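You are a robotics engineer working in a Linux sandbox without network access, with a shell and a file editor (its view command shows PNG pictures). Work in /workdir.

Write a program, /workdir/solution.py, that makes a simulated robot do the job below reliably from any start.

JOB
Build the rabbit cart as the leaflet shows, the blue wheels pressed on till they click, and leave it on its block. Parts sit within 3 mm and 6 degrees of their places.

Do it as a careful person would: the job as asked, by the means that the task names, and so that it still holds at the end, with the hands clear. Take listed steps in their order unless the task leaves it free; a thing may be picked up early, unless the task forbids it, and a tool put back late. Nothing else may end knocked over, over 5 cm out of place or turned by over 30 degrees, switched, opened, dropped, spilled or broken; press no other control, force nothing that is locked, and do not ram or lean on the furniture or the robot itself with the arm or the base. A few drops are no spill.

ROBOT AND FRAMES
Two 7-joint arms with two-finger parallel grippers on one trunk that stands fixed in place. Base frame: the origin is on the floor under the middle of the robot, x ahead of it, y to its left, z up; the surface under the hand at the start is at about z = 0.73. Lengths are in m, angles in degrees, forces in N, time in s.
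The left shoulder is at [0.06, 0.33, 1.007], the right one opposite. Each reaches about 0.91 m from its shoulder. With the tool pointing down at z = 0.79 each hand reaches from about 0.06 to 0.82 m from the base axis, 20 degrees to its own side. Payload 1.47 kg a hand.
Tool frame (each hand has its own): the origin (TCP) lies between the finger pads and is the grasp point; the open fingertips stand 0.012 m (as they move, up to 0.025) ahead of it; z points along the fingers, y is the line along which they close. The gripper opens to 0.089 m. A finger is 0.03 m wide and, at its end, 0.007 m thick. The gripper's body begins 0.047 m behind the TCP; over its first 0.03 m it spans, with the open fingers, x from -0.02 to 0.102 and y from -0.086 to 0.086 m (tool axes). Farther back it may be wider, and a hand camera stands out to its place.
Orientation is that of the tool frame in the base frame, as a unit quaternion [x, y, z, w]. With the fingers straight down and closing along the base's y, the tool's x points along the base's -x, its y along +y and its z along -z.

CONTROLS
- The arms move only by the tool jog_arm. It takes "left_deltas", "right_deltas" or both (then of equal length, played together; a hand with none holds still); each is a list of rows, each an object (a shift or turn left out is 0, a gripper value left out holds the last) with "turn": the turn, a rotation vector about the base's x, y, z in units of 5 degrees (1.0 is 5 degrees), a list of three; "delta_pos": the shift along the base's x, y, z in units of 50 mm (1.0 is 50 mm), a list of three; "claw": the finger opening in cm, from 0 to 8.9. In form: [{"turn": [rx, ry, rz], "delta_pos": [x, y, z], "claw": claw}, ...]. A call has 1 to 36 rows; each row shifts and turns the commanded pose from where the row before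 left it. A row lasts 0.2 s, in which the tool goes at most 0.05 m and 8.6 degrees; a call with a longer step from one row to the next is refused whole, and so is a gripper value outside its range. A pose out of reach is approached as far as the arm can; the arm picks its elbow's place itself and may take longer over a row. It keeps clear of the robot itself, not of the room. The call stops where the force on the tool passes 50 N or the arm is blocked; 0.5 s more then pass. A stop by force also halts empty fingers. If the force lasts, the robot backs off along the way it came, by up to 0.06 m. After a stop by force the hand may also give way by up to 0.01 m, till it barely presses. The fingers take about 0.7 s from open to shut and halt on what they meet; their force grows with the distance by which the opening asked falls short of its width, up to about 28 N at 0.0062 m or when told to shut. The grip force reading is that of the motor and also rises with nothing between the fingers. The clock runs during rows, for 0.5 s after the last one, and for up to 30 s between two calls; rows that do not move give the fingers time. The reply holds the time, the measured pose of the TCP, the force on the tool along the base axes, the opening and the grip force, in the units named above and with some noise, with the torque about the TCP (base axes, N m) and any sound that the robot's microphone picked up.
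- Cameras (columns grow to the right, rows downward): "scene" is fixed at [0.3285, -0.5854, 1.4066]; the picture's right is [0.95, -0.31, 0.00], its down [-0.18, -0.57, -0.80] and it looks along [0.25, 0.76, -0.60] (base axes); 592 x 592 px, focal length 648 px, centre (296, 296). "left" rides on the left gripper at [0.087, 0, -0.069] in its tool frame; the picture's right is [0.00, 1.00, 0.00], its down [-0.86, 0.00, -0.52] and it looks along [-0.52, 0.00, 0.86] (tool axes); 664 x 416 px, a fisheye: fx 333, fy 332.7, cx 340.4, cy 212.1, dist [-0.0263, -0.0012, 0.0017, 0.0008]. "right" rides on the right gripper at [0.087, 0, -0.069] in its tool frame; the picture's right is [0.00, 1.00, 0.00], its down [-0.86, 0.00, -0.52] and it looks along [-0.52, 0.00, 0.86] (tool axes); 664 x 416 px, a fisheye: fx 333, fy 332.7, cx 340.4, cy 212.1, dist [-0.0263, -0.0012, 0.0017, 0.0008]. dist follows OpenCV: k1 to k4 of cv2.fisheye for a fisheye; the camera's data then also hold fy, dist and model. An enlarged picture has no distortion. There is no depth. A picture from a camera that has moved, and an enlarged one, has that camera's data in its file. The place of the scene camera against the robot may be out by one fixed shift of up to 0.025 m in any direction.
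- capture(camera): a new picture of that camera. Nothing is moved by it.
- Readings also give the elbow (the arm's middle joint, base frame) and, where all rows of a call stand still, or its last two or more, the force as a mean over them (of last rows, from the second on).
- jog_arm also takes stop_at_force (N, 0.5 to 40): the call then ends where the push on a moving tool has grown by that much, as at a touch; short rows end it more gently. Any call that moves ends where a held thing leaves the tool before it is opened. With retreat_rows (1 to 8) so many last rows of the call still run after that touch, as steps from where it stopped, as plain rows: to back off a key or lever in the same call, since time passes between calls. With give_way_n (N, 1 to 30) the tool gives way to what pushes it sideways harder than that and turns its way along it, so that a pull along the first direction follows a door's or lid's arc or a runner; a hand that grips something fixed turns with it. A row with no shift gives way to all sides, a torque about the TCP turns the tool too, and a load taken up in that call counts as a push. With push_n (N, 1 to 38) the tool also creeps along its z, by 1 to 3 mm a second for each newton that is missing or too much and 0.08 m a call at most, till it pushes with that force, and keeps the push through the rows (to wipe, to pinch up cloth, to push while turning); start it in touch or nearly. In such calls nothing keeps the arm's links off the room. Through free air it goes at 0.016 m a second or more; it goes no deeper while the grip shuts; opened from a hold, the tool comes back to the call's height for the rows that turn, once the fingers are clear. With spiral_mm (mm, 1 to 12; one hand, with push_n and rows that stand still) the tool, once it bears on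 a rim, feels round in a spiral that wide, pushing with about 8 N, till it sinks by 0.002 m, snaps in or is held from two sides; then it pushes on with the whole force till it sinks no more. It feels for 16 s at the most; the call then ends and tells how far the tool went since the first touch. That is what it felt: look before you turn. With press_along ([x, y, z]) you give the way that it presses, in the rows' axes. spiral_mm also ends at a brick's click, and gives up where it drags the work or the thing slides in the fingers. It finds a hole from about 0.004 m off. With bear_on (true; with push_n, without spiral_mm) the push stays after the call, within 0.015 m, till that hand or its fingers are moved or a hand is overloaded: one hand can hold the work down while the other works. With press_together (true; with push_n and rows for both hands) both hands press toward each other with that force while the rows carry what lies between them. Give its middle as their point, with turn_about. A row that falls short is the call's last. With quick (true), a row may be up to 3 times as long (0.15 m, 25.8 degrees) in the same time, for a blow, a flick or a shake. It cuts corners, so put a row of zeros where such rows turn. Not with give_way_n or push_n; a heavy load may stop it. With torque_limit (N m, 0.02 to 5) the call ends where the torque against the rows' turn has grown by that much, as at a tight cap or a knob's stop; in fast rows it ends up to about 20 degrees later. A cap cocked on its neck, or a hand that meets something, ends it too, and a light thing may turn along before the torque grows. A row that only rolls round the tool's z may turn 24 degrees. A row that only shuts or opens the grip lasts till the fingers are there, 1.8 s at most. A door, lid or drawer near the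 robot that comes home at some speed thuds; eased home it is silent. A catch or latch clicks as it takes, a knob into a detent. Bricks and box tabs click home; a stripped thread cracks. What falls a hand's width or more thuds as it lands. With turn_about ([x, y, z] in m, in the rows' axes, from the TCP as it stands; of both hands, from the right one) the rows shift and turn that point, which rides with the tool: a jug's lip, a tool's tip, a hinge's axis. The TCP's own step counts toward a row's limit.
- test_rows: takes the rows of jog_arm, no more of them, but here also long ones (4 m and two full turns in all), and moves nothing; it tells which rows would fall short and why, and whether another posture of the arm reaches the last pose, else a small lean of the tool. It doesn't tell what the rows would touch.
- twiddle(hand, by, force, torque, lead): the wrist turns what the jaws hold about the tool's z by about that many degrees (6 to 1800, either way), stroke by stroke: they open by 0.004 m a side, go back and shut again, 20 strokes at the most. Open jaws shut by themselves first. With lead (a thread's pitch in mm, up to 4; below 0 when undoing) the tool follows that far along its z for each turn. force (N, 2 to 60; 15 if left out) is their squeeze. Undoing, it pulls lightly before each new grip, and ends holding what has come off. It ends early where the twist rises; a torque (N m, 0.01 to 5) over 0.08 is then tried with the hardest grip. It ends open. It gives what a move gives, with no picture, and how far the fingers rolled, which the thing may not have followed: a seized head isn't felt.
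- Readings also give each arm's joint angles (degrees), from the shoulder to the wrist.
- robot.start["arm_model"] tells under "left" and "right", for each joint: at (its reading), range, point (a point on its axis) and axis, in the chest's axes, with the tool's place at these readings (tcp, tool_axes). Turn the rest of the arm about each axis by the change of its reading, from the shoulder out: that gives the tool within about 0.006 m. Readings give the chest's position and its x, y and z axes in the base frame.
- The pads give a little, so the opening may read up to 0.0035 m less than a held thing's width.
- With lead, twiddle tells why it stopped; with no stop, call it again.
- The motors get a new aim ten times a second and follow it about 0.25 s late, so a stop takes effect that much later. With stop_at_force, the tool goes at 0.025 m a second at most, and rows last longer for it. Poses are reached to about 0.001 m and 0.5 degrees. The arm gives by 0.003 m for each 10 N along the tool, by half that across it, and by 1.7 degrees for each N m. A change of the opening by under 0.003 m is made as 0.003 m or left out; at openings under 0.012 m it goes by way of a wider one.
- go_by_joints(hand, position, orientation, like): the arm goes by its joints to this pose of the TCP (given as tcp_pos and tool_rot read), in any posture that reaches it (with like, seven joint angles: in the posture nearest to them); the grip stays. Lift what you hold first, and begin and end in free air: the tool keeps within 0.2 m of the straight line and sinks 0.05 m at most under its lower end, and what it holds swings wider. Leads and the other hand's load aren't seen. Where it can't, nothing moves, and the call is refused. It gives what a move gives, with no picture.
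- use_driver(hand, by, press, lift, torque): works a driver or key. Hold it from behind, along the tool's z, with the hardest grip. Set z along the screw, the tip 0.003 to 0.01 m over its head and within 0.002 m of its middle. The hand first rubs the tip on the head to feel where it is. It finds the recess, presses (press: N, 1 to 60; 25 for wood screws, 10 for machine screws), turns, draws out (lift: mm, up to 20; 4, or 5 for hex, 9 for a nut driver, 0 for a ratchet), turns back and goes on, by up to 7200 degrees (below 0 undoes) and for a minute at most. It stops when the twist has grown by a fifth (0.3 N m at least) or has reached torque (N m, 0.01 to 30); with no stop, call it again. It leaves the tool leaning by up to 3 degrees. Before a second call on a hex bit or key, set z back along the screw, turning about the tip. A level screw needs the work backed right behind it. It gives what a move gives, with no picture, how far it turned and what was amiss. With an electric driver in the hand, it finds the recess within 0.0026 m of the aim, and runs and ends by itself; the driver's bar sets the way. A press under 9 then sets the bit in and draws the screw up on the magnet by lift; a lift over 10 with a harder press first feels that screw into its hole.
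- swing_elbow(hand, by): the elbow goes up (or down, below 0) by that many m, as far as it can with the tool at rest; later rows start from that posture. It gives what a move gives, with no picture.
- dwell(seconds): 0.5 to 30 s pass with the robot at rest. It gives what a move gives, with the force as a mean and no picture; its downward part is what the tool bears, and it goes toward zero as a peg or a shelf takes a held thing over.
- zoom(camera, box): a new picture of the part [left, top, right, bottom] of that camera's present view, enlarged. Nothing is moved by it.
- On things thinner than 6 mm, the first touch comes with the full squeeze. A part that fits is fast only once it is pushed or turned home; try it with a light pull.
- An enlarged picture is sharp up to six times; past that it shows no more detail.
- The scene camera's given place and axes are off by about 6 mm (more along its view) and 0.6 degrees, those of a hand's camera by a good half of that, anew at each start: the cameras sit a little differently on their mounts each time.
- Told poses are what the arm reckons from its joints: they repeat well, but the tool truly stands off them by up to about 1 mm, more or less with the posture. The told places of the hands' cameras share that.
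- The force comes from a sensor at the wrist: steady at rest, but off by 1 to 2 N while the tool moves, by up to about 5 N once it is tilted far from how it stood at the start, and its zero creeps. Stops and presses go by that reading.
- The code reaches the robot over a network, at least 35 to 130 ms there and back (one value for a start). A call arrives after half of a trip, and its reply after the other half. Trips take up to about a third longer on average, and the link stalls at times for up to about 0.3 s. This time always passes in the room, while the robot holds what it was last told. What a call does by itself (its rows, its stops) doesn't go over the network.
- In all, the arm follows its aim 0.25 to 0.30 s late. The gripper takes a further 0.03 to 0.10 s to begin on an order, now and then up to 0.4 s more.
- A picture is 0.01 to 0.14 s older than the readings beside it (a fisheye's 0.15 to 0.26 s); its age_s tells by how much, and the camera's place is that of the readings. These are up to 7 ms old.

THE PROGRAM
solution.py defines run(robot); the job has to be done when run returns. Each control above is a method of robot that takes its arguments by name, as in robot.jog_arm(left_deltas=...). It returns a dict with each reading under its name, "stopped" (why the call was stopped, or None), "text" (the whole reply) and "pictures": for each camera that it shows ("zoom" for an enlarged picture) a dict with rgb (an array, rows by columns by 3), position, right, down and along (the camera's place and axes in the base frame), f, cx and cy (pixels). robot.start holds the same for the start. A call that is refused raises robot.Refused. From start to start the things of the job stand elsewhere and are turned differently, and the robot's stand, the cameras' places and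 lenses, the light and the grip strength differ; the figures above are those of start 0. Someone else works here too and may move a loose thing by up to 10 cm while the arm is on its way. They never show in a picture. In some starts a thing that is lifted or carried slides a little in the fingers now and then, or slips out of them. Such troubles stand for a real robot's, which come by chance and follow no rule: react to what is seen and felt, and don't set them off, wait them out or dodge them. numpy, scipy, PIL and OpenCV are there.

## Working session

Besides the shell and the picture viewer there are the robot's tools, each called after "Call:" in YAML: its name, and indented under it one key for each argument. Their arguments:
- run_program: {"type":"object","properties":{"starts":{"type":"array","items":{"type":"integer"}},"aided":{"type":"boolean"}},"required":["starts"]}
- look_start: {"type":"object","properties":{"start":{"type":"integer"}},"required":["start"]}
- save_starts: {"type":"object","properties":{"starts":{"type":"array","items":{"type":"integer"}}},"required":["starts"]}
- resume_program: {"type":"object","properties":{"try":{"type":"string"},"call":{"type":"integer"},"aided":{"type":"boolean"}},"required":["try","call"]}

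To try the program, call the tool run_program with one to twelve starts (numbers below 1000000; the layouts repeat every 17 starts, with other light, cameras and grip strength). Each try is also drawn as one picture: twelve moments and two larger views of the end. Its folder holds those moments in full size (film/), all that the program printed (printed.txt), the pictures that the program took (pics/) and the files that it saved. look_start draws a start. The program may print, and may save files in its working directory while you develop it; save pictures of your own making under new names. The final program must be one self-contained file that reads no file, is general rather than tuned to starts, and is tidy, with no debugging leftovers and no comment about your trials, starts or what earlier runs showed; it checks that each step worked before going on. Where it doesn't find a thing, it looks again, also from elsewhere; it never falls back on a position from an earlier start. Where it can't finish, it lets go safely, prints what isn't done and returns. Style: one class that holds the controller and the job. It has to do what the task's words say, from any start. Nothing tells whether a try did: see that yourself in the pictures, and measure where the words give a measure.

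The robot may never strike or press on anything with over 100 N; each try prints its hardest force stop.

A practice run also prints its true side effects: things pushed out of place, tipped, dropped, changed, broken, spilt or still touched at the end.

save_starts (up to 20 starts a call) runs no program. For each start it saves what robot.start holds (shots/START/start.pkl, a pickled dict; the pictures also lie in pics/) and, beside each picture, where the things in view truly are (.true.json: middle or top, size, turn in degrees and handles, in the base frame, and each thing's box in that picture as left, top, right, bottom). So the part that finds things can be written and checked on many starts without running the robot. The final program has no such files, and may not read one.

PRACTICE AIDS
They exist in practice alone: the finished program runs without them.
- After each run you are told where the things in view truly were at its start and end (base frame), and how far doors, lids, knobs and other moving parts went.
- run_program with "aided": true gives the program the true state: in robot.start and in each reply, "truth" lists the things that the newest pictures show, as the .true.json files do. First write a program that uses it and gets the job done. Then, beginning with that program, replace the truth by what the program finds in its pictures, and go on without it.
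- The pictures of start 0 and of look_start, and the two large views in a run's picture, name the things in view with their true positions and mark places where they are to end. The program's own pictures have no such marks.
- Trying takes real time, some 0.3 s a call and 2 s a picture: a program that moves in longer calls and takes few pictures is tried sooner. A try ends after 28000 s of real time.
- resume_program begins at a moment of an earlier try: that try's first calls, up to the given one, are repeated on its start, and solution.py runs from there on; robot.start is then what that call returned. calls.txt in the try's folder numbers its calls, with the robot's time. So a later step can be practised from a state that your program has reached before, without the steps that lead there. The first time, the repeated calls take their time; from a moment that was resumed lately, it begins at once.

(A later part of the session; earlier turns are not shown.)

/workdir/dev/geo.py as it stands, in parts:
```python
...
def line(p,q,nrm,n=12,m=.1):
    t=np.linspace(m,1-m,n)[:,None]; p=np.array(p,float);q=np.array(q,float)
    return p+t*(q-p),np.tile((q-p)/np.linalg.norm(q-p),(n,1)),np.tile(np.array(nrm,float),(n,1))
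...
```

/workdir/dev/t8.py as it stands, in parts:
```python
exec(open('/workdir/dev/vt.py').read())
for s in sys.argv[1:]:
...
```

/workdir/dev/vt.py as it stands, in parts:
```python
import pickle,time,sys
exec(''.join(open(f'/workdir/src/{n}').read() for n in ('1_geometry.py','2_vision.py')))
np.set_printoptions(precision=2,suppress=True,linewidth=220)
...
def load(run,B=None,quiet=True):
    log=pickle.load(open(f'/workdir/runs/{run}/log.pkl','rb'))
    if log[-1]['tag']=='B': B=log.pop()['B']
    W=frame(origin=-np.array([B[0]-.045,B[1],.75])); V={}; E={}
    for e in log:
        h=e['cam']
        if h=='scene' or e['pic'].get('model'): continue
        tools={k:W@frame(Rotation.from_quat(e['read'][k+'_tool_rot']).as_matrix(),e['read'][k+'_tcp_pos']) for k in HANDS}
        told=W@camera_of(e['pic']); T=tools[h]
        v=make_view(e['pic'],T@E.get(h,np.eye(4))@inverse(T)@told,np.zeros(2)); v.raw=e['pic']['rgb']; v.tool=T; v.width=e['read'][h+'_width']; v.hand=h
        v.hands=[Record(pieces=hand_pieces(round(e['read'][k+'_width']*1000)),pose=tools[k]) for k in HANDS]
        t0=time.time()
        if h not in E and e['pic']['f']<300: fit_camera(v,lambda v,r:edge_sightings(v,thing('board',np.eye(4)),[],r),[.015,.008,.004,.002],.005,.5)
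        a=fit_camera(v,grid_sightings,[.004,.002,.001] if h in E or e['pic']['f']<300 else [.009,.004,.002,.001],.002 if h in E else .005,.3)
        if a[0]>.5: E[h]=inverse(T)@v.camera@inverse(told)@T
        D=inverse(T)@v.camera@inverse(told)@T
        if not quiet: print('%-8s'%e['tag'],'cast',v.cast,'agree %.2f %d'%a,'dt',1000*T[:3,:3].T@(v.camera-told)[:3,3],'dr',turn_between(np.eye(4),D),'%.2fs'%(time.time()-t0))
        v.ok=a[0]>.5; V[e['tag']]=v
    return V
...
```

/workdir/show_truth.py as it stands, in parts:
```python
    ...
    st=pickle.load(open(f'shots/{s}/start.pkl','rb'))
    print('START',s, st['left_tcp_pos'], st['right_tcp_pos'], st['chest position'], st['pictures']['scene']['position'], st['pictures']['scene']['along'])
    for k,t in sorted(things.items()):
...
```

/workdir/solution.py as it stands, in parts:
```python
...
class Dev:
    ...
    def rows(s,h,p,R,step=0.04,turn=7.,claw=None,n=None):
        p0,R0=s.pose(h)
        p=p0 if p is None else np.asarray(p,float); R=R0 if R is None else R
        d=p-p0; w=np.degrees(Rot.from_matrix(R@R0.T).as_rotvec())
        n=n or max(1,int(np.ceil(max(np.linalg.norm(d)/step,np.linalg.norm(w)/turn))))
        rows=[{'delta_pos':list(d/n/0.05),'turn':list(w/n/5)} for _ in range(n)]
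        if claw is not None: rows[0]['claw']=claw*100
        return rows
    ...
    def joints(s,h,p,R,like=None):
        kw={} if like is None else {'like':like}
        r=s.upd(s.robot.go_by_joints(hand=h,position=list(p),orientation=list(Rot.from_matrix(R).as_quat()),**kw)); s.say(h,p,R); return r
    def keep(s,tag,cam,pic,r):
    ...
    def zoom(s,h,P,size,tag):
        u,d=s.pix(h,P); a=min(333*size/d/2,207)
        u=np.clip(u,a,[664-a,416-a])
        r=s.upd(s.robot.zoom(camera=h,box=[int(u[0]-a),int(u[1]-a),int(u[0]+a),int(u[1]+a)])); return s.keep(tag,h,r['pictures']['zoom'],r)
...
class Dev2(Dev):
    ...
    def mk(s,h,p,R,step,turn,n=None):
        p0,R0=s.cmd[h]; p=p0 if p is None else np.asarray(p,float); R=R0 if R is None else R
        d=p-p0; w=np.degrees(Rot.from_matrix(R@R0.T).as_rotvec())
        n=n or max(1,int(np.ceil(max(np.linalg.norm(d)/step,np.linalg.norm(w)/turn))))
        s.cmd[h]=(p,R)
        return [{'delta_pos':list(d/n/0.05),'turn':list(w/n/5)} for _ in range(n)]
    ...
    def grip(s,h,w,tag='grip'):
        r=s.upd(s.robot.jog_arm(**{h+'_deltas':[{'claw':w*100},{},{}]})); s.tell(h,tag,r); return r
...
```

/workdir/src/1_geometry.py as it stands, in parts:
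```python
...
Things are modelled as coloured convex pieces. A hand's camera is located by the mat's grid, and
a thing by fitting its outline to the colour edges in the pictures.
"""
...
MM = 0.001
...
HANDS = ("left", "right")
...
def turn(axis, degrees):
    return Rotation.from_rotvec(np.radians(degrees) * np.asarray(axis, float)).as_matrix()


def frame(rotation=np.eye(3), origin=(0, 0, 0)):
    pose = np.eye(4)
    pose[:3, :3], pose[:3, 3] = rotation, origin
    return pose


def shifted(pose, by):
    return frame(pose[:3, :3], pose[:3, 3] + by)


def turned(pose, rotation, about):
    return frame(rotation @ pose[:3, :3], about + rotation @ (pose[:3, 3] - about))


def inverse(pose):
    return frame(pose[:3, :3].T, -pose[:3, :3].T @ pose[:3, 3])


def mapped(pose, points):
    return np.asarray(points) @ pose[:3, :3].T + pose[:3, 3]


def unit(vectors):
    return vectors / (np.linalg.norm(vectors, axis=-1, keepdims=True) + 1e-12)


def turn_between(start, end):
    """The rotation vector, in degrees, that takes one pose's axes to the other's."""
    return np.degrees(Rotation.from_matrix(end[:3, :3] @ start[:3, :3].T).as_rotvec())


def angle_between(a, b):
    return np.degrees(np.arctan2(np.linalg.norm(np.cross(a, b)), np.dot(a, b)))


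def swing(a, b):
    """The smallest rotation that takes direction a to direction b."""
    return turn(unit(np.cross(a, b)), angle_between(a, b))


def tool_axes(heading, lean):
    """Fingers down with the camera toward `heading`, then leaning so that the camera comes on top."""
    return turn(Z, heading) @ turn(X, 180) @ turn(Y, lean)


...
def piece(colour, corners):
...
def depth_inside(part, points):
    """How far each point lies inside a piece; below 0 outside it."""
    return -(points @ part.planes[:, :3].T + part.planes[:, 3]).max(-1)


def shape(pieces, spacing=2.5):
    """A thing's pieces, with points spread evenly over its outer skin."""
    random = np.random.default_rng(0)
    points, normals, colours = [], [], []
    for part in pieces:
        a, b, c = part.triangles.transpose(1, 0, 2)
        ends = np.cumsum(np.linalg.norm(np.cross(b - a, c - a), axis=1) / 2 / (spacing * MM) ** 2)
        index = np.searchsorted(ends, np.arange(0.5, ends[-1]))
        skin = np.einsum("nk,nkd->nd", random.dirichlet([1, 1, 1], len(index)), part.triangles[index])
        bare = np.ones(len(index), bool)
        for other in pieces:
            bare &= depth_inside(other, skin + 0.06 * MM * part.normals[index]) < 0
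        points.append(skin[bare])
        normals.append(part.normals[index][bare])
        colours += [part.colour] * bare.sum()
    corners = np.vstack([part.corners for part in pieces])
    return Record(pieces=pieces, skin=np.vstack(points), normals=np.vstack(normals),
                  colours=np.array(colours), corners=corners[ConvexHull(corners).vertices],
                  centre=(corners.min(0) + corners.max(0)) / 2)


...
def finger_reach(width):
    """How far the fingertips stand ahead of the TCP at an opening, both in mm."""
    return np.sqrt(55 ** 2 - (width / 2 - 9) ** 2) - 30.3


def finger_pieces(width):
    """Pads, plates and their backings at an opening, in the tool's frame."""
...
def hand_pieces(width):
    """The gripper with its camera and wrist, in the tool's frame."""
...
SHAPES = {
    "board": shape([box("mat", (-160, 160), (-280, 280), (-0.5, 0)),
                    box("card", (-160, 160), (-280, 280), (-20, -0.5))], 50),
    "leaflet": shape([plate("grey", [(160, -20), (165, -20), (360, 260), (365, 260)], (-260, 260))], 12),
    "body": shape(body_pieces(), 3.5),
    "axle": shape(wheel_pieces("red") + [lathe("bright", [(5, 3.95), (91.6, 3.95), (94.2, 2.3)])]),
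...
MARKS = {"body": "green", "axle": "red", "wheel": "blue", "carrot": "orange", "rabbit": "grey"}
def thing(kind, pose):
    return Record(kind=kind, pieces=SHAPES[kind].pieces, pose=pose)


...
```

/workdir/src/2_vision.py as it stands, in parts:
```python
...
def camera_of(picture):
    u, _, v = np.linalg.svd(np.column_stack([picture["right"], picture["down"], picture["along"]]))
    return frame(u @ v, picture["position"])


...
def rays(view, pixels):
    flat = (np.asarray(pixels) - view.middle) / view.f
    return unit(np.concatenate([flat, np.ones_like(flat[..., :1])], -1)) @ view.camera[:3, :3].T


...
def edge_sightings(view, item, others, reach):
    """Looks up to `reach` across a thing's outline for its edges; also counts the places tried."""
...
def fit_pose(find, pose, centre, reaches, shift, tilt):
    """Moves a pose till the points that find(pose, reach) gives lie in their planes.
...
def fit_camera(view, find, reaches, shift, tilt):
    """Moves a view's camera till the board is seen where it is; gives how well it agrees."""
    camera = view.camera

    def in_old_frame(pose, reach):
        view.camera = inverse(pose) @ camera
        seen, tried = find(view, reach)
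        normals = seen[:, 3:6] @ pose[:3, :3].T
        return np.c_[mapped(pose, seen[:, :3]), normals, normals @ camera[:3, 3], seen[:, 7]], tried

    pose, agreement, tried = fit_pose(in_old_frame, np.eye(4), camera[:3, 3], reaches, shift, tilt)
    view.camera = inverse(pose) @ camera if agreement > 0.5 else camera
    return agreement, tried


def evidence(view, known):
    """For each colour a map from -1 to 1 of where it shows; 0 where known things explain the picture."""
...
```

```bash
cd /workdir; python - <<'E'
p='src/1_geometry.py'; s=open(p).read()
s=s.replace('''    corners = np.vstack([part.corners for part in pieces])
    return Record(pieces=pieces, skin=np.vstack(points), normals=np.vstack(normals),
                  colours=np.array(colours), corners=corners[ConvexHull(corners).vertices],
                  centre=(corners.min(0) + corners.max(0)) / 2)''','''    hull = piece("grey", np.vstack([part.corners for part in pieces]) / MM)
    return Record(pieces=pieces, skin=np.vstack(points), normals=np.vstack(normals),
                  colours=np.array(colours), hull=hull, corners=hull.corners, centre=hull.centre)''')
open(p,'w').write(s)
E
cat > src/3_plans.py <<'E'


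# ---------------------------------------------------------------- grips, places and paths

ROUND = ("axle", "wheel", "carrot")
WAY_IN = {"body": -Z, "axle": Z, "wheel": Z, "rabbit": -Z, "carrot": -Z}
TIP = {"body": 20 * MM * Z, "axle": 94 * MM * Z, "wheel": 6 * MM * Z, "rabbit": 0 * Z, "carrot": 5 * MM * Z}

# Where a thing can be gripped: point (mm), closing direction, width and opening (mm), dislike.
GRIPS = {"body": [((0, 0, 62), Y, 75, 88, 0)],
         "axle": [((0, 0, 0), Y, 51, 64, 0)],
         "wheel": [((0, 0, 0), Y, 51, 64, 0)],
         "carrot": [((0, 0, 44), Y, 18, 32, 0)],
         "rabbit": [((0, 0, 46), Y, 5, 24, 0), ((-7.5, 0, 83), turn(Y, -9) @ X, 23, 34, 6)]}

# Where on the pads it may lie: across and behind the fingertip (mm), dislike.
PAD_POINTS = [(side * x, back, dislike) for side in (-1, 1)
              for x, back, dislike in [(2, 10, 0), (6, 7, 0.5), (9.5, 4.5, 1), (1, 4, 1.2), (12, 3, 3), (1, 2.5, 3.5)]]

# The leaflet's places in the body's frame. Gaps are mm before the place: a part begins to enter at `entry`,
# and is looked at again at each of `stages`. `tolerance` is how well its tip must be lined up (mm).
FITTING = {"body": Record(hand="left", style=(-20, 10), entry=14, stages=(30, 18, 9, 0), tolerance=0.6),
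           "axle": Record(hand="left", style=(-90, 40), entry=86.5, stages=(102, 92, 80, 22, 12, 3), tolerance=0.7),
           "wheel": Record(hand="right", style=(90, 40), entry=10, stages=(28, 15, 3), tolerance=0.6),
           "rabbit": Record(hand="right", style=(0, 20), entry=20, stages=(36, 24, 15, 0), tolerance=0.2),
           "carrot": Record(hand="right", style=(60, 30), entry=24, stages=(40, 28, 2), tolerance=0.8)}
PLACES = [Record(name=name, kind=kind, pose=frame(rotation, np.array(origin) * MM), **vars(FITTING[kind]))
          for name, kind, rotation, origin in [
              ("the body on its block", "body", np.eye(3), (0, 0, 0)),
              ("the rear axle", "axle", turn(X, 90), (45, 45, 31)),
              ("the front axle", "axle", turn(X, 90), (-45, 45, 31)),
              ("the rear blue wheel", "wheel", turn(X, -90), (45, -45, 31)),
              ("the front blue wheel", "wheel", turn(X, -90), (-45, -45, 31)),
              ("the rabbit", "rabbit", np.eye(3), (-30, 0, 50)),
              ("the first carrot", "carrot", np.eye(3), (38, 15, 46)),
              ("the second carrot", "carrot", np.eye(3), (38, -15, 46))]]
WHEEL_TRACK = 90 * MM


@lru_cache(maxsize=None)
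def grasps(kind):
    """Tool poses in a thing's frame; each comes with width, opening, dislike and a key for its direction."""
    found = []
    for point, across, width, opening, dislike in GRIPS[kind]:
        for side in (1,) if kind in ROUND else (1, -1):
            ahead = unit(Z - across[2] * across)
            axes = np.column_stack([np.cross(side * across, ahead), side * across, ahead])
            for angle in range(0, 360, 10):
                rotation = axes @ turn(Y, angle)
                for x, back, awkward in PAD_POINTS:
                    origin = (point - rotation @ (x, 0, finger_reach(width) - back)) * MM
                    found.append(Record(pose=frame(rotation, origin), width=width, opening=opening,
                                        dislike=dislike + awkward, key=(width, side, angle)))
    return found


def rolls(kind, pose):
    """The poses that a thing's symmetry makes alike, one of them with a level y axis."""
    if kind not in ROUND:
        return pose[None]
    axis = pose[:3, 2]
    level = unit(np.cross(axis, Z if abs(axis[2]) < 0.9 else X))
    base = frame(np.column_stack([np.cross(level, axis), level, axis]), pose[:3, 3])
    return np.array([base @ frame(turn(Z, angle)) for angle in range(0, 360, 10)])


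def offset_from(part, pose):
    """A part against a pose: the gap along its way in, the miss of its tip across that, and the angle."""
    way, tip = pose[:3, :3] @ WAY_IN[part.kind], TIP[part.kind]
    miss = mapped(pose, tip) - mapped(part.pose, tip)
    angle = (angle_between(part.pose[:3, 2], pose[:3, 2]) if part.kind in ROUND
             else np.linalg.norm(turn_between(part.pose, pose)))
    return Record(gap=miss @ way / MM, miss=np.linalg.norm(miss - (miss @ way) * way) / MM, angle=angle)


def ground(points):
    """The height of the mat, or of the table beside it, under points."""
    return np.where((abs(points[..., :2]) < (0.163, 0.283)).all(-1), 0, -0.02)


def resting(kind, rotation, spot):
    model = SHAPES[kind]
    return frame(rotation, np.r_[spot[:2] - (rotation @ model.centre)[:2], -(model.corners @ rotation[2]).min()])


def holder_of(part):
    """The stand under a part that is found upright."""
    along = part.pose[:3, 2] if part.kind in ("axle", "wheel") else -part.pose[:3, 1]
    rotation = np.eye(3) if part.kind == "carrot" else turn(Z, np.degrees(np.arctan2(along[0], -along[1])))
    upright = abs(part.pose[2, 2]) < 0.15 if part.kind in ("axle", "wheel") else part.pose[2, 2] > 0.95
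    return [thing(part.kind + " holder", frame(rotation, part.pose[:3, 3] * (1, 1, 0)))] if upright else []


def skin_of(things):
    return np.vstack([mapped(item.pose, SHAPES[item.kind].skin[::2]) for item in things])


def touches(pieces, pose, points, margin):
    local = mapped(inverse(pose), points)
    for part in pieces:
        near = local[(abs(local - part.centre) < part.corners.max(0) - part.centre + margin).all(1)]
        if len(near) and depth_inside(part, near).max() > -margin:
            return True
    return False


def hand_fits(pose, width, points, margin):
    """Whether the hand keeps clear of points and ground: the fingers by `margin`, the rest by 3 mm more."""
    pieces = hand_pieces(round(width))
    for group, room in ((pieces[:6], margin), (pieces[6:], margin + 3 * MM)):
        corners = mapped(pose, np.vstack([part.corners for part in group]))
        if (corners[:, 2] - ground(corners)).min() < room or touches(group, pose, points, room):
            return False
    return True


def heading_of(pose, bearing):
    """A tool's lean from straight down as a rotation vector, and its heading within half a turn of `bearing`."""
    lean = Rotation.from_matrix(swing(-Z, pose[:3, 2]))
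    x = lean.inv().apply(pose[:3, 0])
    return lean.as_rotvec(), (np.degrees(np.arctan2(x[1], x[0])) - bearing + 180) % 360 - 180 + bearing


def between(start, end, bearing, step, degrees):
    """Evenly spaced tool poses after `start` up to `end`; the wrist turns the way that avoids its stop."""
    (lean, heading), (last_lean, last_heading) = heading_of(start, bearing), heading_of(end, bearing)
    if np.linalg.norm(turn_between(start, end)) < 10:
        last_heading = heading + (last_heading - heading + 180) % 360 - 180
    sweep = abs(last_heading - heading) + np.degrees(np.linalg.norm(last_lean - lean))
    way = end[:3, 3] - start[:3, 3]
    count = int(max(np.linalg.norm(way) / step, sweep / degrees)) + 1
    return [frame(Rotation.from_rotvec(lean + share * (last_lean - lean)).as_matrix()
                  @ tool_axes(heading + share * (last_heading - heading), 0), start[:3, 3] + share * way)
            for share in np.arange(1, count + 1) / count]
E
cat > src/4_job.py <<'E'


# ---------------------------------------------------------------- controller and job

SIDE = {"left": 1, "right": -1}
OTHER = {"left": "right", "right": "left"}
REST_JOINTS = {"left": [-15, 35, 0, 85, -40, 70, 90], "right": [15, 35, 0, 85, 40, 70, -90]}
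BOARD_HEIGHT = 0.75
ATTEMPTS = 10


class CartBuilder:
    """Drives the two arms and builds the cart. A step that goes wrong raises RuntimeError and is tried again."""

    def __init__(self, robot):
        self.robot = robot
        self.state = dict(robot.start)
        self.to_board = {hand: frame(origin=(0, 0, -BOARD_HEIGHT)) for hand in HANDS}
        self.mount = {hand: np.eye(4) for hand in HANDS}
        self.cast = {hand: np.zeros(2) for hand in HANDS}
        self.lens = {}
        for hand in HANDS:
            picture = robot.start["pictures"][hand]
            self.lens[hand] = Record(camera=inverse(self.told(hand)) @ camera_of(picture), f=picture["f"],
                                     middle=np.array([picture["cx"], picture["cy"]]),
                                     size=np.array(picture["rgb"].shape[1::-1]))
        self.fixtures = [thing("board", np.eye(4)), thing("leaflet", np.eye(4))]
        self.parts = []
        self.body = self.block = self.held = None
        self.clicked = set()

    # ------------------------------------------------------------ readings

    def call(self, control, **arguments):
        reply = getattr(self.robot, control)(**arguments)
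        self.state.update(reply)
        if self.held:
            self.held.part.pose = self.tool(self.held.hand) @ self.held.grip
            if self.width(self.held.hand) < self.held.width - 4 or "left the tool" in (reply["stopped"] or ""):
                kind, self.held = self.held.part.kind, None
                raise RuntimeError(f"the {kind} slipped out of the fingers")
        return reply

    def told(self, hand):
        return frame(Rotation.from_quat(self.state[f"{hand}_tool_rot"]).as_matrix(), self.state[f"{hand}_tcp_pos"])

    def tool(self, hand):
        return self.to_board[hand] @ self.told(hand)

    def width(self, hand):
        return self.state[f"{hand}_width"] / MM

    def force(self, hand):
        return self.to_board[hand][:3, :3] @ self.state[f"{hand}_force"]

    def shoulder(self, hand):
        return mapped(self.to_board[hand], np.add(self.state["chest position"], (0.06, 0.33 * SIDE[hand], 0)))

    def bearing(self, hand):
        x, y, _ = -self.shoulder(hand)
        return np.degrees(np.arctan2(y, x))

    def things(self, without=None):
        return [item for item in self.fixtures + self.parts if item is not without]

    # ------------------------------------------------------------ moves

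    def row(self, hand, shift, rotation=(0, 0, 0)):
        to_base = self.to_board[hand][:3, :3].T
        return {"delta_pos": (to_base @ shift / 0.05).tolist(), "turn": (to_base @ rotation / 5).tolist()}

    def rows(self, hand, waypoints, step, degrees):
        poses = [self.tool(hand)]
        for waypoint in waypoints:
            poses += between(poses[-1], waypoint, self.bearing(hand), step, degrees)
        return [self.row(hand, b[:3, 3] - a[:3, 3], turn_between(a, b)) for a, b in zip(poses, poses[1:])]

    def move(self, hand, *waypoints, step=0.03, **options):
        """Goes through poses in straight lines; tells whether it got through without a stop."""
        rows = self.rows(hand, waypoints, step, 7) + [{}, {}]
        return not any(self.call("jog_arm", **{f"{hand}_deltas": rows[k:k + 36]}, **options)["stopped"]
                       for k in range(0, len(rows), 36))

    def feel(self, hand, goal, force=4):
        """Goes slowly, and stops at a touch."""
        return self.move(hand, goal, step=4 * MM, stop_at_force=force)

    def settle(self, hand, goal, tip=(0, 0, 0), tolerance=0.6 * MM, across=np.eye(3)):
        """Corrects the pose till a point of the tool is where the goal has it.

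        The arm's aim moves in steps of about a millimetre, so smaller errors are taken up by turning.
        """
        for _ in range(8):
            tool = self.tool(hand)
            rotation = turn_between(tool, goal)
            rotation *= abs(rotation) > 0.9
            lever = tool[:3, :3] @ tip
            shift = mapped(goal, tip) - mapped(tool, tip) - np.cross(np.radians(rotation), lever)
            miss = across.T @ across @ shift
            if not rotation.any() and abs(shift).max() < MM and abs(miss).max() < tolerance:
                return
            if np.linalg.norm(shift) > 0.03 or np.linalg.norm(rotation) > 8:
                raise RuntimeError(f"the {hand} hand did not get where it was sent")
            if not rotation.any() and abs(shift).max() < 0.7 * MM and np.linalg.norm(lever) > 0.04:
                shift, rotation = np.zeros(3), np.degrees(np.cross(lever, miss)) / (lever @ lever)
            self.call("jog_arm", **{f"{hand}_deltas": [self.row(hand, shift, rotation), {}, {}]})

    def claw(self, hand, width):
        self.call("jog_arm", **{f"{hand}_deltas": [{"claw": width / 10}, {}]})

    def reaches(self, hand, pose):
        """Whether the arm can follow to a pose from above, and a little beyond it."""
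        beyond = shifted(pose, 0.02 * unit(pose[:3, 3] - self.shoulder(hand)))
        rows = self.rows(hand, [shifted(pose, 0.07 * Z), pose, beyond], 0.2, 30)
        return self.robot.test_rows(**{f"{hand}_deltas": rows})["every row is in reach"]

    def travel(self, hand, goal):
        """Goes up, across and down to a pose, as low as keeps the hand and its load clear of everything."""
        load = self.held if self.held and self.held.hand == hand else None
        points, start = skin_of(self.things(load and load.part)), self.tool(hand)

        def clear(pose):
            if load:
                hull, carried = SHAPES[load.part.kind].hull, pose @ load.grip
                if mapped(carried, hull.corners)[:, 2].min() < 0.01 or touches([hull], carried, points, 0.01):
                    return False
            return hand_fits(pose, self.width(hand), points, 0.01)

        for level in np.arange(0, 0.24, 0.015):
            up, over = (shifted(pose, Z * max(level - pose[2, 3], 0)) for pose in (start, goal))
            if clear(up) and all(map(clear, between(up, over, self.bearing(hand), 0.015, 8)[::-1])):
                break
        lowered = over[2, 3] > goal[2, 3]
        if not (self.move(hand, up, over) and (not lowered or self.feel(hand, goal, 5))):
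            raise RuntimeError(f"the {hand} hand met something on its way")
        if np.linalg.norm(self.tool(hand)[:3, 3] - goal[:3, 3]) > 3 * MM:
            self.settle(hand, goal)

    def take_posture(self, hand, pose):
        told = inverse(self.to_board[hand]) @ pose
        self.call("go_by_joints", hand=hand, position=told[:3, 3].tolist(), like=REST_JOINTS[hand],
                  orientation=Rotation.from_matrix(told[:3, :3]).as_quat().tolist())

    def park(self, hand):
        """Takes a hand to its end of the board, from where it overlooks the mat."""
        pose = frame(tool_axes(-90 * SIDE[hand], 50), (-0.05, 0.33 * SIDE[hand], 0.18))
        if np.linalg.norm(self.tool(hand)[:3, 3] - pose[:3, 3]) > 0.02:
            try:
                self.travel(hand, pose)
            except RuntimeError:
                self.move(hand, shifted(self.tool(hand), 0.05 * Z))
            self.take_posture(hand, pose)

    # ------------------------------------------------------------ seeing

    def photograph(self, hand, pixel, half):
        lens, tool = self.lens[hand], self.tool(hand)
        half = np.minimum(half, lens.size / 2)
        pixel = np.clip(pixel, half, lens.size - half)
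        picture = self.robot.zoom(camera=hand, box=[int(v) for v in (*(pixel - half), *(pixel + half))])
        picture = picture["pictures"]["zoom"]
        in_tool = self.mount[hand] @ inverse(self.told(hand)) @ camera_of(picture)
        view = make_view(picture, tool @ in_tool, self.cast[hand])
        view.in_tool, view.told, self.cast[hand] = in_tool, self.told(hand), view.cast
        view.hands = [Record(pieces=hand_pieces(round(self.width(name))), pose=self.tool(name)) for name in HANDS]
        return view

    def look(self, hand, centre, size, doubt=1.0):
        """An enlarged picture of the space round a point; the mat's grid tells where the hand truly is."""
        lens = self.lens[hand]
        local = mapped(inverse(self.tool(hand) @ lens.camera), centre)
        view = self.photograph(hand, lens.middle + lens.f * np.radians(angle_between(local, Z)) * unit(local[:2]),
                               lens.f * np.arctan(size / 2 / np.linalg.norm(local)))
        view.located = fit_camera(view, grid_sightings, [3 * MM * doubt, 2 * MM, MM], doubt * MM, 0.15 * doubt)
        drift = (view.camera @ inverse(view.in_tool) - self.tool(hand))[:3, 3]
        self.to_board[hand] = shifted(self.to_board[hand], drift)
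        view.hands[HANDS.index(hand)].pose = self.tool(hand)
        if self.held:
            self.held.part.pose = self.tool(self.held.hand) @ self.held.grip
        return view

    def find_board(self, hand):
        """Sets the board's frame from the mat's outline in the hand's whole field of view."""
        lens = self.lens[hand]
        view = self.photograph(hand, lens.middle, lens.size)
        mask = cv2.morphologyEx(np.uint8(view.likeness["mat"] > 0.5), cv2.MORPH_OPEN, np.ones((5, 5), np.uint8))
        _, labels, stats, _ = cv2.connectedComponentsWithStats(mask)
        if len(stats) < 2:
            return False
        directions = rays(view, np.argwhere(labels == 1 + stats[1:, cv2.CC_STAT_AREA].argmax())[:, ::-1])
        points = view.camera[:3, 3] - directions * (view.camera[2, 3] / directions[:, 2:])
        (x, y), (across, along), angle = cv2.minAreaRect(np.float32(points[:, :2]))
        angle = (angle + 90 * (across > along) + 90) % 180 - 90
        view.camera = inverse(frame(turn(Z, angle), (x, y, 0))) @ view.camera
        view.hands = [Record(pieces=view.hands[HANDS.index(hand)].pieces, pose=view.camera @ inverse(view.in_tool))]
        if not fit_camera(view, lambda seen, reach: edge_sightings(seen, self.fixtures[0], [], reach),
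                          [0.03, 0.015, 0.008, 0.004, 0.002], 0.02, 1):
            return False
        tool = view.camera @ inverse(view.in_tool)
        rotation = turn(Z, turn_between(view.told, tool)[2])
        self.to_board[hand] = frame(rotation, tool[:3, 3] - rotation @ view.told[:3, 3])
        return True

    def calibrate(self, hand, views):
        """Works out how the camera sits on the hand: its turn from the grid, its shift from the fingers."""
        to_board = self.to_board[hand]
        slopes = np.vstack([np.c_[(to_board @ view.told)[:3, :3], Z] for view in views])
        errors = np.hstack([turn_between(to_board @ view.told @ view.in_tool, view.camera) for view in views])
        *tilt, yaw = np.linalg.solve(slopes.T @ slopes + 0.001 * np.eye(4), slopes.T @ errors)
        self.mount[hand] = turned(self.mount[hand], turn(tilt, 1), self.lens[hand].camera[:3, 3])
        self.to_board[hand] = turned(frame(origin=np.zeros(3)), turn(Z, yaw), self.tool(hand)[:3, 3]) @ to_board
        view = self.look(hand, mapped(self.tool(hand), 0.01 * Z), 0.1, 2)
        view.hands = []
        fingers = Record(pieces=finger_pieces(self.width(hand)), pose=self.tool(hand))
        pose, agreement, _ = fit_thing(fingers, [view], self.fixtures, 9 * MM, 8 * MM, 0.02)
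        if agreement < 0.35:
            raise RuntimeError(f"the {hand} camera does not show its fingers clearly")
        self.mount[hand] = shifted(self.mount[hand], -(inverse(fingers.pose) @ pose)[:3, 3])
        self.to_board[hand] = shifted(self.to_board[hand], (pose - fingers.pose)[:3, 3])

    def set_up(self):
        """Brings the arms into their working posture, finds the board and calibrates the cameras."""
        for hand in sorted(HANDS, key=lambda name: SIDE[name] * self.told(name)[1, 3]):
            self.take_posture(hand, self.to_board[hand] @ frame(tool_axes(-90 * SIDE[hand], 40),
                                                                (0.5, 0.3 * SIDE[hand], 1.0)))
            self.claw(hand, 40)
        for hand in HANDS:
            for shift in ((0.05, 0, 0.06), (0.05, -0.08 * SIDE[hand], 0.03), (-0.1, 0.12 * SIDE[hand], 0.03), None):
                if self.find_board(hand):
                    break
                if shift is None:
                    raise RuntimeError("the board is not in sight")
                self.move(hand, shifted(self.tool(hand), shift))
        return self.overlook(calibrating=True)

    def overlook(self, calibrating=False):
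        """Pictures of the whole board from each hand: one from its end, one from above."""
        views = []
        for hand in HANDS:
            side, doubt = SIDE[hand], 2.5 if calibrating else 1
            self.park(hand)
            pair = [self.look(hand, (0, 0.08 * side, 0), 0.7, doubt)]
            self.move(hand, frame(tool_axes(-90 * side, 15), (-0.04, 0.15 * side, 0.2)))
            pair.append(self.look(hand, (0, 0.12 * side, 0), 0.5, doubt))
            if not all(view.located for view in pair):
                raise RuntimeError("the mat's grid is not where it was expected")
            if calibrating:
                self.calibrate(hand, pair)
            self.park(hand)
            views += pair
        return views

    def refit(self, part, views, reach=4 * MM):
        """Updates a part's pose from pictures; tells whether they show it about where it was."""
        pose, agreement, tried = fit_thing(part, views, self.things(part), reach, reach / 2, reach / MM)
        if agreement < 0.55 or tried < 30:
            return False
        self.put(part, pose)
        return True

    def put(self, part, pose):
        part.pose = pose
        if self.held and self.held.part is part:
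            self.held.grip = inverse(self.tool(self.held.hand)) @ pose

    def survey(self, views):
        """Brings the list of parts up to date, and searches for those that are not where they were."""
        first = not self.parts
        self.parts = [part for part in self.parts if self.refit(part, views, 6 * MM)]
        for kind in MARKS:
            while len(self.of_kind(kind)) < sum(place.kind == kind for place in PLACES):
                pose = search(kind, views, self.things())
                if pose is None:
                    break
                self.parts.append(thing(kind, pose))
                self.fixtures += holder_of(self.parts[-1]) if first else []
        if not self.of_kind("body"):
            raise RuntimeError("the body is not in sight")
        self.body = self.of_kind("body")[0]
        if self.block is None:
            self.block = holder_of(self.body)[0].pose

    def of_kind(self, kind):
        return [part for part in self.parts if part.kind == kind]

    def watch(self, hands, part, centre, size):
        """Looks at a part and at the body from some hands."""
        views = [self.look(hand, centre, size) for hand in hands]
        if not self.refit(part, views):
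            pose = search(part.kind, views, self.things(part), near=part.pose)
            if pose is None:
                raise RuntimeError(f"the {part.kind} is not where it was expected")
            self.put(part, pose)
        for other in [self.body] + self.of_kind("axle") * (part.kind == "wheel"):
            if other is not part and np.linalg.norm(middle(other) - centre) < 0.12:
                if not (self.refit(other, views, 3 * MM) or self.refit(other, views, 10 * MM) or other is not self.body):
                    raise RuntimeError("the body is not where it was expected")

    # ------------------------------------------------------------ planning

    def target(self, place):
        """The pose of a place now: a blue wheel's follows its axle."""
        if place.kind == "body":
            return self.block
        pose = self.body.pose @ place.pose
        if place.kind == "wheel":
            way = pose[:3, 2]
            pose = shifted(pose, way * ((self.axle_at(place).pose[:3, 3] - pose[:3, 3]) @ way - WHEEL_TRACK))
        return pose

    def axle_at(self, place):
        hole = mapped(self.body.pose, place.pose[:3, 3] * (1, 0, 1))
        return min(self.of_kind("axle"), key=lambda axle: np.linalg.norm(middle(axle) - hole))

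    def entered(self, part, place):
        offset = offset_from(part, self.target(place))
        return part.kind == place.kind and -8 < offset.gap < place.entry - 1 and offset.miss < 6 and offset.angle < 25

    def occupant(self, place):
        return next((part for part in self.of_kind(place.kind) if self.entered(part, place)), None)

    def plan(self, hand, part, goal, style=None):
        """The best grasp that suits a part both where it lies and at a goal, or None."""
        options, others = grasps(part.kind), skin_of(self.things(part))
        in_part = np.array([grasp.pose for grasp in options])
        ends = [rolls(part.kind, pose)[None] @ in_part[:, None] for pose in (part.pose, goal)]
        tips = np.array([[(x * MM, y * grasp.width * MM / 2, (finger_reach(grasp.width) - 2) * MM, 1)
                          for x in (-15, 15) for y in (-1, 1)] for grasp in options])
        facing, costs = turn(Z, self.bearing(hand))[:, 0], []
        for tools in ends:
            lean = np.degrees(np.arccos(np.clip(-tools[..., 2, 2], -1, 1)))
            forward = unit(tools[..., :3, 0] + tools[..., :3, 2] * tools[..., 2:3, 0]) @ facing
            corners = np.einsum("grij,gkj->grki", tools[..., :3, :], tips)
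            cost = (np.maximum(lean - 40, 0) / 12 + np.maximum(-forward - 0.3, 0) * 4 + (tools[..., 2, 0] < -0.1)
                    + np.maximum(-tools[..., :3, 2] @ facing - 0.2, 0) * 5)
            costs.append(np.where((lean < 72) & (forward > -0.9) & (corners[..., 2] > ground(corners)).all(-1),
                                  cost, np.inf))
        costs[0] += abs(ends[0][..., 2, 1]) * 8 + [[grasp.dislike] for grasp in options]
        if style is not None:
            alike = np.einsum("grij,ij->gr", ends[1][..., :3, :3], style)
            costs[1] += np.degrees(np.arccos(np.clip((alike - 1) / 2, -1, 1))) / 15
        points = [np.vstack([others, skin_of([thing(part.kind, pose)])]) for pose in (part.pose, goal)]
        checked, reached = set(), {}

        def usable(end, g, roll):
            grasp, tool = options[g], ends[end][g, roll]
            opening = grasp.width + 8 if end else grasp.opening
            if not (all(hand_fits(shifted(tool, lift * Z), opening, points[end], 0.8 * MM)
                        for lift in (0, 0.008, 0.016, 0.028, 0.04, 0.06))
                    and hand_fits(tool, grasp.width, others, 0.5 * MM)):
                return False
            if (end, grasp.key, roll) not in reached:
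                reached[end, grasp.key, roll] = len(reached) < 60 and self.reaches(hand, tool)
            return reached[end, grasp.key, roll]

        while len(checked) < 4000:
            totals = costs[0].min(1) + costs[1].min(1)
            g = totals.argmin()
            if totals[g] > 30:
                break
            chosen = [cost[g].argmin() for cost in costs]
            for end, roll in enumerate(chosen):
                if (end, g, roll) not in checked:
                    checked.add((end, g, roll))
                    if not usable(end, g, roll):
                        costs[end][g, roll] = np.inf
                        break
            else:
                return Record(part=part, hand=hand, grasp=options[g], cost=totals[g], goal=goal,
                              tool=ends[0][g, chosen[0]], axes=ends[1][g, chosen[1], :3, :3])
        return None

    def free_spots(self, hand, part):
        """Points on the hand's half of the mat, those with the most room first."""
        spots = np.array([(x, y * SIDE[hand]) for x in np.arange(-0.06, 0.07, 0.02) for y in np.arange(0.1, 0.21, 0.02)])
        points = skin_of(self.things(part)[1:])[::3]
        room = np.linalg.norm(points[None, :, :2] - spots[:, None], axis=2).min(1)
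        return spots[np.argsort(-room)[[0, 6, 12]]]

    def handy_turns(self, hand, part):
        """Ways to lay a part down from which it can be taken better."""
        way = part.pose[:3, :3] @ WAY_IN[part.kind]
        yaw = np.degrees(np.arctan2(-way[0] * SIDE[hand], -way[1] * SIDE[hand]))
        standard = {"axle": [turn(X, 104.5)], "wheel": [turn(X, -90)], "carrot": [turn(X, 90)]}
        return standard.get(part.kind, []) + [turn(Z, yaw) @ part.pose[:3, :3], part.pose[:3, :3]]

    # ------------------------------------------------------------ handling

    def pick(self, plan):
        """Takes hold of a part, after another look at it from close by."""
        hand, part, grasp = plan.hand, plan.part, plan.grasp
        self.claw(hand, grasp.opening)
        before = thing(part.kind, part.pose)
        self.travel(hand, shifted(plan.tool, 0.045 * Z))
        self.watch([hand], part, middle(part), 0.17)
        rotation = (swing(before.pose[:3, 2], part.pose[:3, 2]) if part.kind in ROUND
                    else part.pose[:3, :3] @ before.pose[:3, :3].T)
        moved = middle(part) - middle(before)
        if np.linalg.norm(moved) > 8 * MM or np.trace(rotation) < 1 + 2 * np.cos(np.radians(10)):
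            raise RuntimeError(f"the {part.kind} has moved")
        pivot = plan.tool[:3, 3]
        tool = shifted(plan.tool, middle(part) + rotation @ (pivot - middle(before)) - pivot)
        self.move(hand, shifted(tool, 0.04 * Z))
        if not self.feel(hand, tool, 5) and self.tool(hand)[2, 3] > tool[2, 3] + 2 * MM:
            raise RuntimeError(f"the fingers met something above the {part.kind}")
        self.settle(hand, tool)
        self.claw(hand, 0)
        if abs(self.width(hand) - grasp.width) > 3.5:
            self.claw(hand, grasp.opening)
            raise RuntimeError(f"the fingers did not close on the {part.kind} as planned")
        self.held = Record(hand=hand, part=part, grip=inverse(self.tool(hand)) @ part.pose,
                           width=self.width(hand), axes=plan.axes)

    def tool_for(self, pose):
        """The tool pose that brings the held part to a pose; a round part keeps its planned roll."""
        rotation = self.held.axes @ self.held.grip[:3, :3]
        rotation = swing(rotation[:, 2], pose[:3, 2]) @ rotation if self.held.part.kind in ROUND else pose[:3, :3]
        return frame(rotation, pose[:3, 3]) @ inverse(self.held.grip)

    def lift(self):
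        hand, part = self.held.hand, self.held.part
        if not self.move(hand, shifted(self.tool(hand), 0.035 * Z), step=0.01):
            raise RuntimeError(f"the {part.kind} is caught")
        self.watch([hand], part, middle(part), 0.16)

    def let_go(self):
        hand, width, self.held = self.held.hand, self.held.width, None
        self.claw(hand, min(width + 9, 89))
        self.move(hand, shifted(self.tool(hand), 0.05 * Z), step=0.012)

    def set_down(self, pose):
        hand, part = self.held.hand, self.held.part
        self.travel(hand, shifted(self.tool_for(pose), 0.015 * Z))
        self.watch([hand], part, middle(part), 0.16)
        self.move(hand, shifted(self.tool_for(pose), 0.01 * Z))
        self.feel(hand, self.tool_for(pose), 3)
        self.let_go()

    def put_aside(self):
        """Lays the held part on a free piece of the mat, unless it has entered its place."""
        hand, part = self.held.hand, self.held.part
        if not any(self.entered(part, place) for place in PLACES if place.kind == part.kind):
            points = skin_of(self.things(part))
            self.held.axes = self.tool(hand)[:3, :3]
            poses = [resting(part.kind, rotation, spot) for rotation in self.handy_turns(hand, part)[::-1]
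                     for spot in self.free_spots(hand, part)]
            for pose in poses:
                if hand_fits(self.tool_for(pose), self.held.width + 9, points, MM):
                    return self.set_down(pose)
        return self.let_go()

    def line_up(self, place, hands, gap, bias):
        """Moves and looks in turns till the held part stands in line, `gap` mm before its place."""
        hand, part = self.held.hand, self.held.part
        for turns in range(5):
            pose = self.target(place)
            way = pose[:3, :3] @ WAY_IN[part.kind]
            pose = shifted(pose, bias - gap * MM * way)
            offset = offset_from(part, pose)
            across = pose[:3, 1:2].T if part.kind == "rabbit" else np.eye(3) - np.outer(way, way)
            miss = across @ (mapped(pose, TIP[part.kind]) - mapped(part.pose, TIP[part.kind]))
            if (abs(miss).max() < (place.tolerance + 0.1 * turns) * MM and offset.miss < 1.2
                    and offset.angle < 1.8 and abs(offset.gap) < 2):
                return
            goal = self.tool_for(pose)
            if not self.feel(hand, goal):
                return
            self.settle(hand, goal, mapped(self.held.grip, TIP[part.kind]), place.tolerance * MM, across)
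            self.watch_entry(place, hands)

    def watch_entry(self, place, hands):
        part = self.held.part
        self.watch(hands, part, (2 * middle(part) + mapped(self.target(place), SHAPES[part.kind].centre)) / 3, 0.2)

    def insert(self, place, hands):
        """Guides the held part into its place stage by stage, and backs off where it does not go in."""
        hand, part = self.held.hand, self.held.part
        if self.entered(part, place):
            self.watch_entry(place, hands)
            gap = offset_from(part, self.target(place)).gap
            stages = [gap] + [stage for stage in place.stages if stage < gap - 1]
        else:
            self.lift()
            pose = self.target(place)
            self.travel(hand, self.tool_for(shifted(pose, -place.stages[0] * MM * pose[:3, :3] @ WAY_IN[part.kind])))
            self.watch_entry(place, hands)
            stages = place.stages[1:]
        stage = misses = 0
        while stage + 1 < len(stages):
            pose = self.target(place)
            way = pose[:3, :3] @ WAY_IN[part.kind]
            if not hand_fits(self.tool_for(shifted(pose, -stages[-1] * MM * way)), self.held.width,
                             skin_of([self.body]), -MM):
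                raise RuntimeError(f"the {part.kind} has slid too far in the fingers")
            sideways = ((0, 0), (0, 1), (0, -1), (1, 0), (-1, 0), (0, 2), (0, -2))[misses]
            self.line_up(place, hands, stages[stage], pose[:3, :2] @ sideways * 1.5 * place.tolerance * MM)
            gap = offset_from(part, self.target(place)).gap
            self.feel(hand, shifted(self.tool(hand), (gap - stages[stage + 1]) * MM * way), 3)
            self.watch_entry(place, hands)
            if offset_from(part, self.target(place)).gap < stages[stage + 1] + 2.5:
                stage += 1
                continue
            misses += 1
            gap = offset_from(part, pose).gap
            self.move(hand, shifted(self.tool(hand), min(gap - stages[stage], -3) * MM * way), step=4 * MM)
            if misses == 7:
                raise RuntimeError(f"the {part.kind} does not go in")
            self.watch_entry(place, hands)
        self.let_go()

    # ------------------------------------------------------------ pressing a wheel on

    def touch_cap(self, hand, wheel, push=0.0):
        """Sets the shut fingertips against the middle of a wheel's cap; gives the point of them that touches."""
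        way, lean = self.body.pose[:3, 1] * -SIDE[hand], 45
        nose = np.array([12.6 + 4 * np.cos(np.radians(lean)), 0, finger_reach(0) - 4 + 4 * np.sin(np.radians(lean))]) * MM
        self.claw(hand, 0)

        def pose(gap, pitch):
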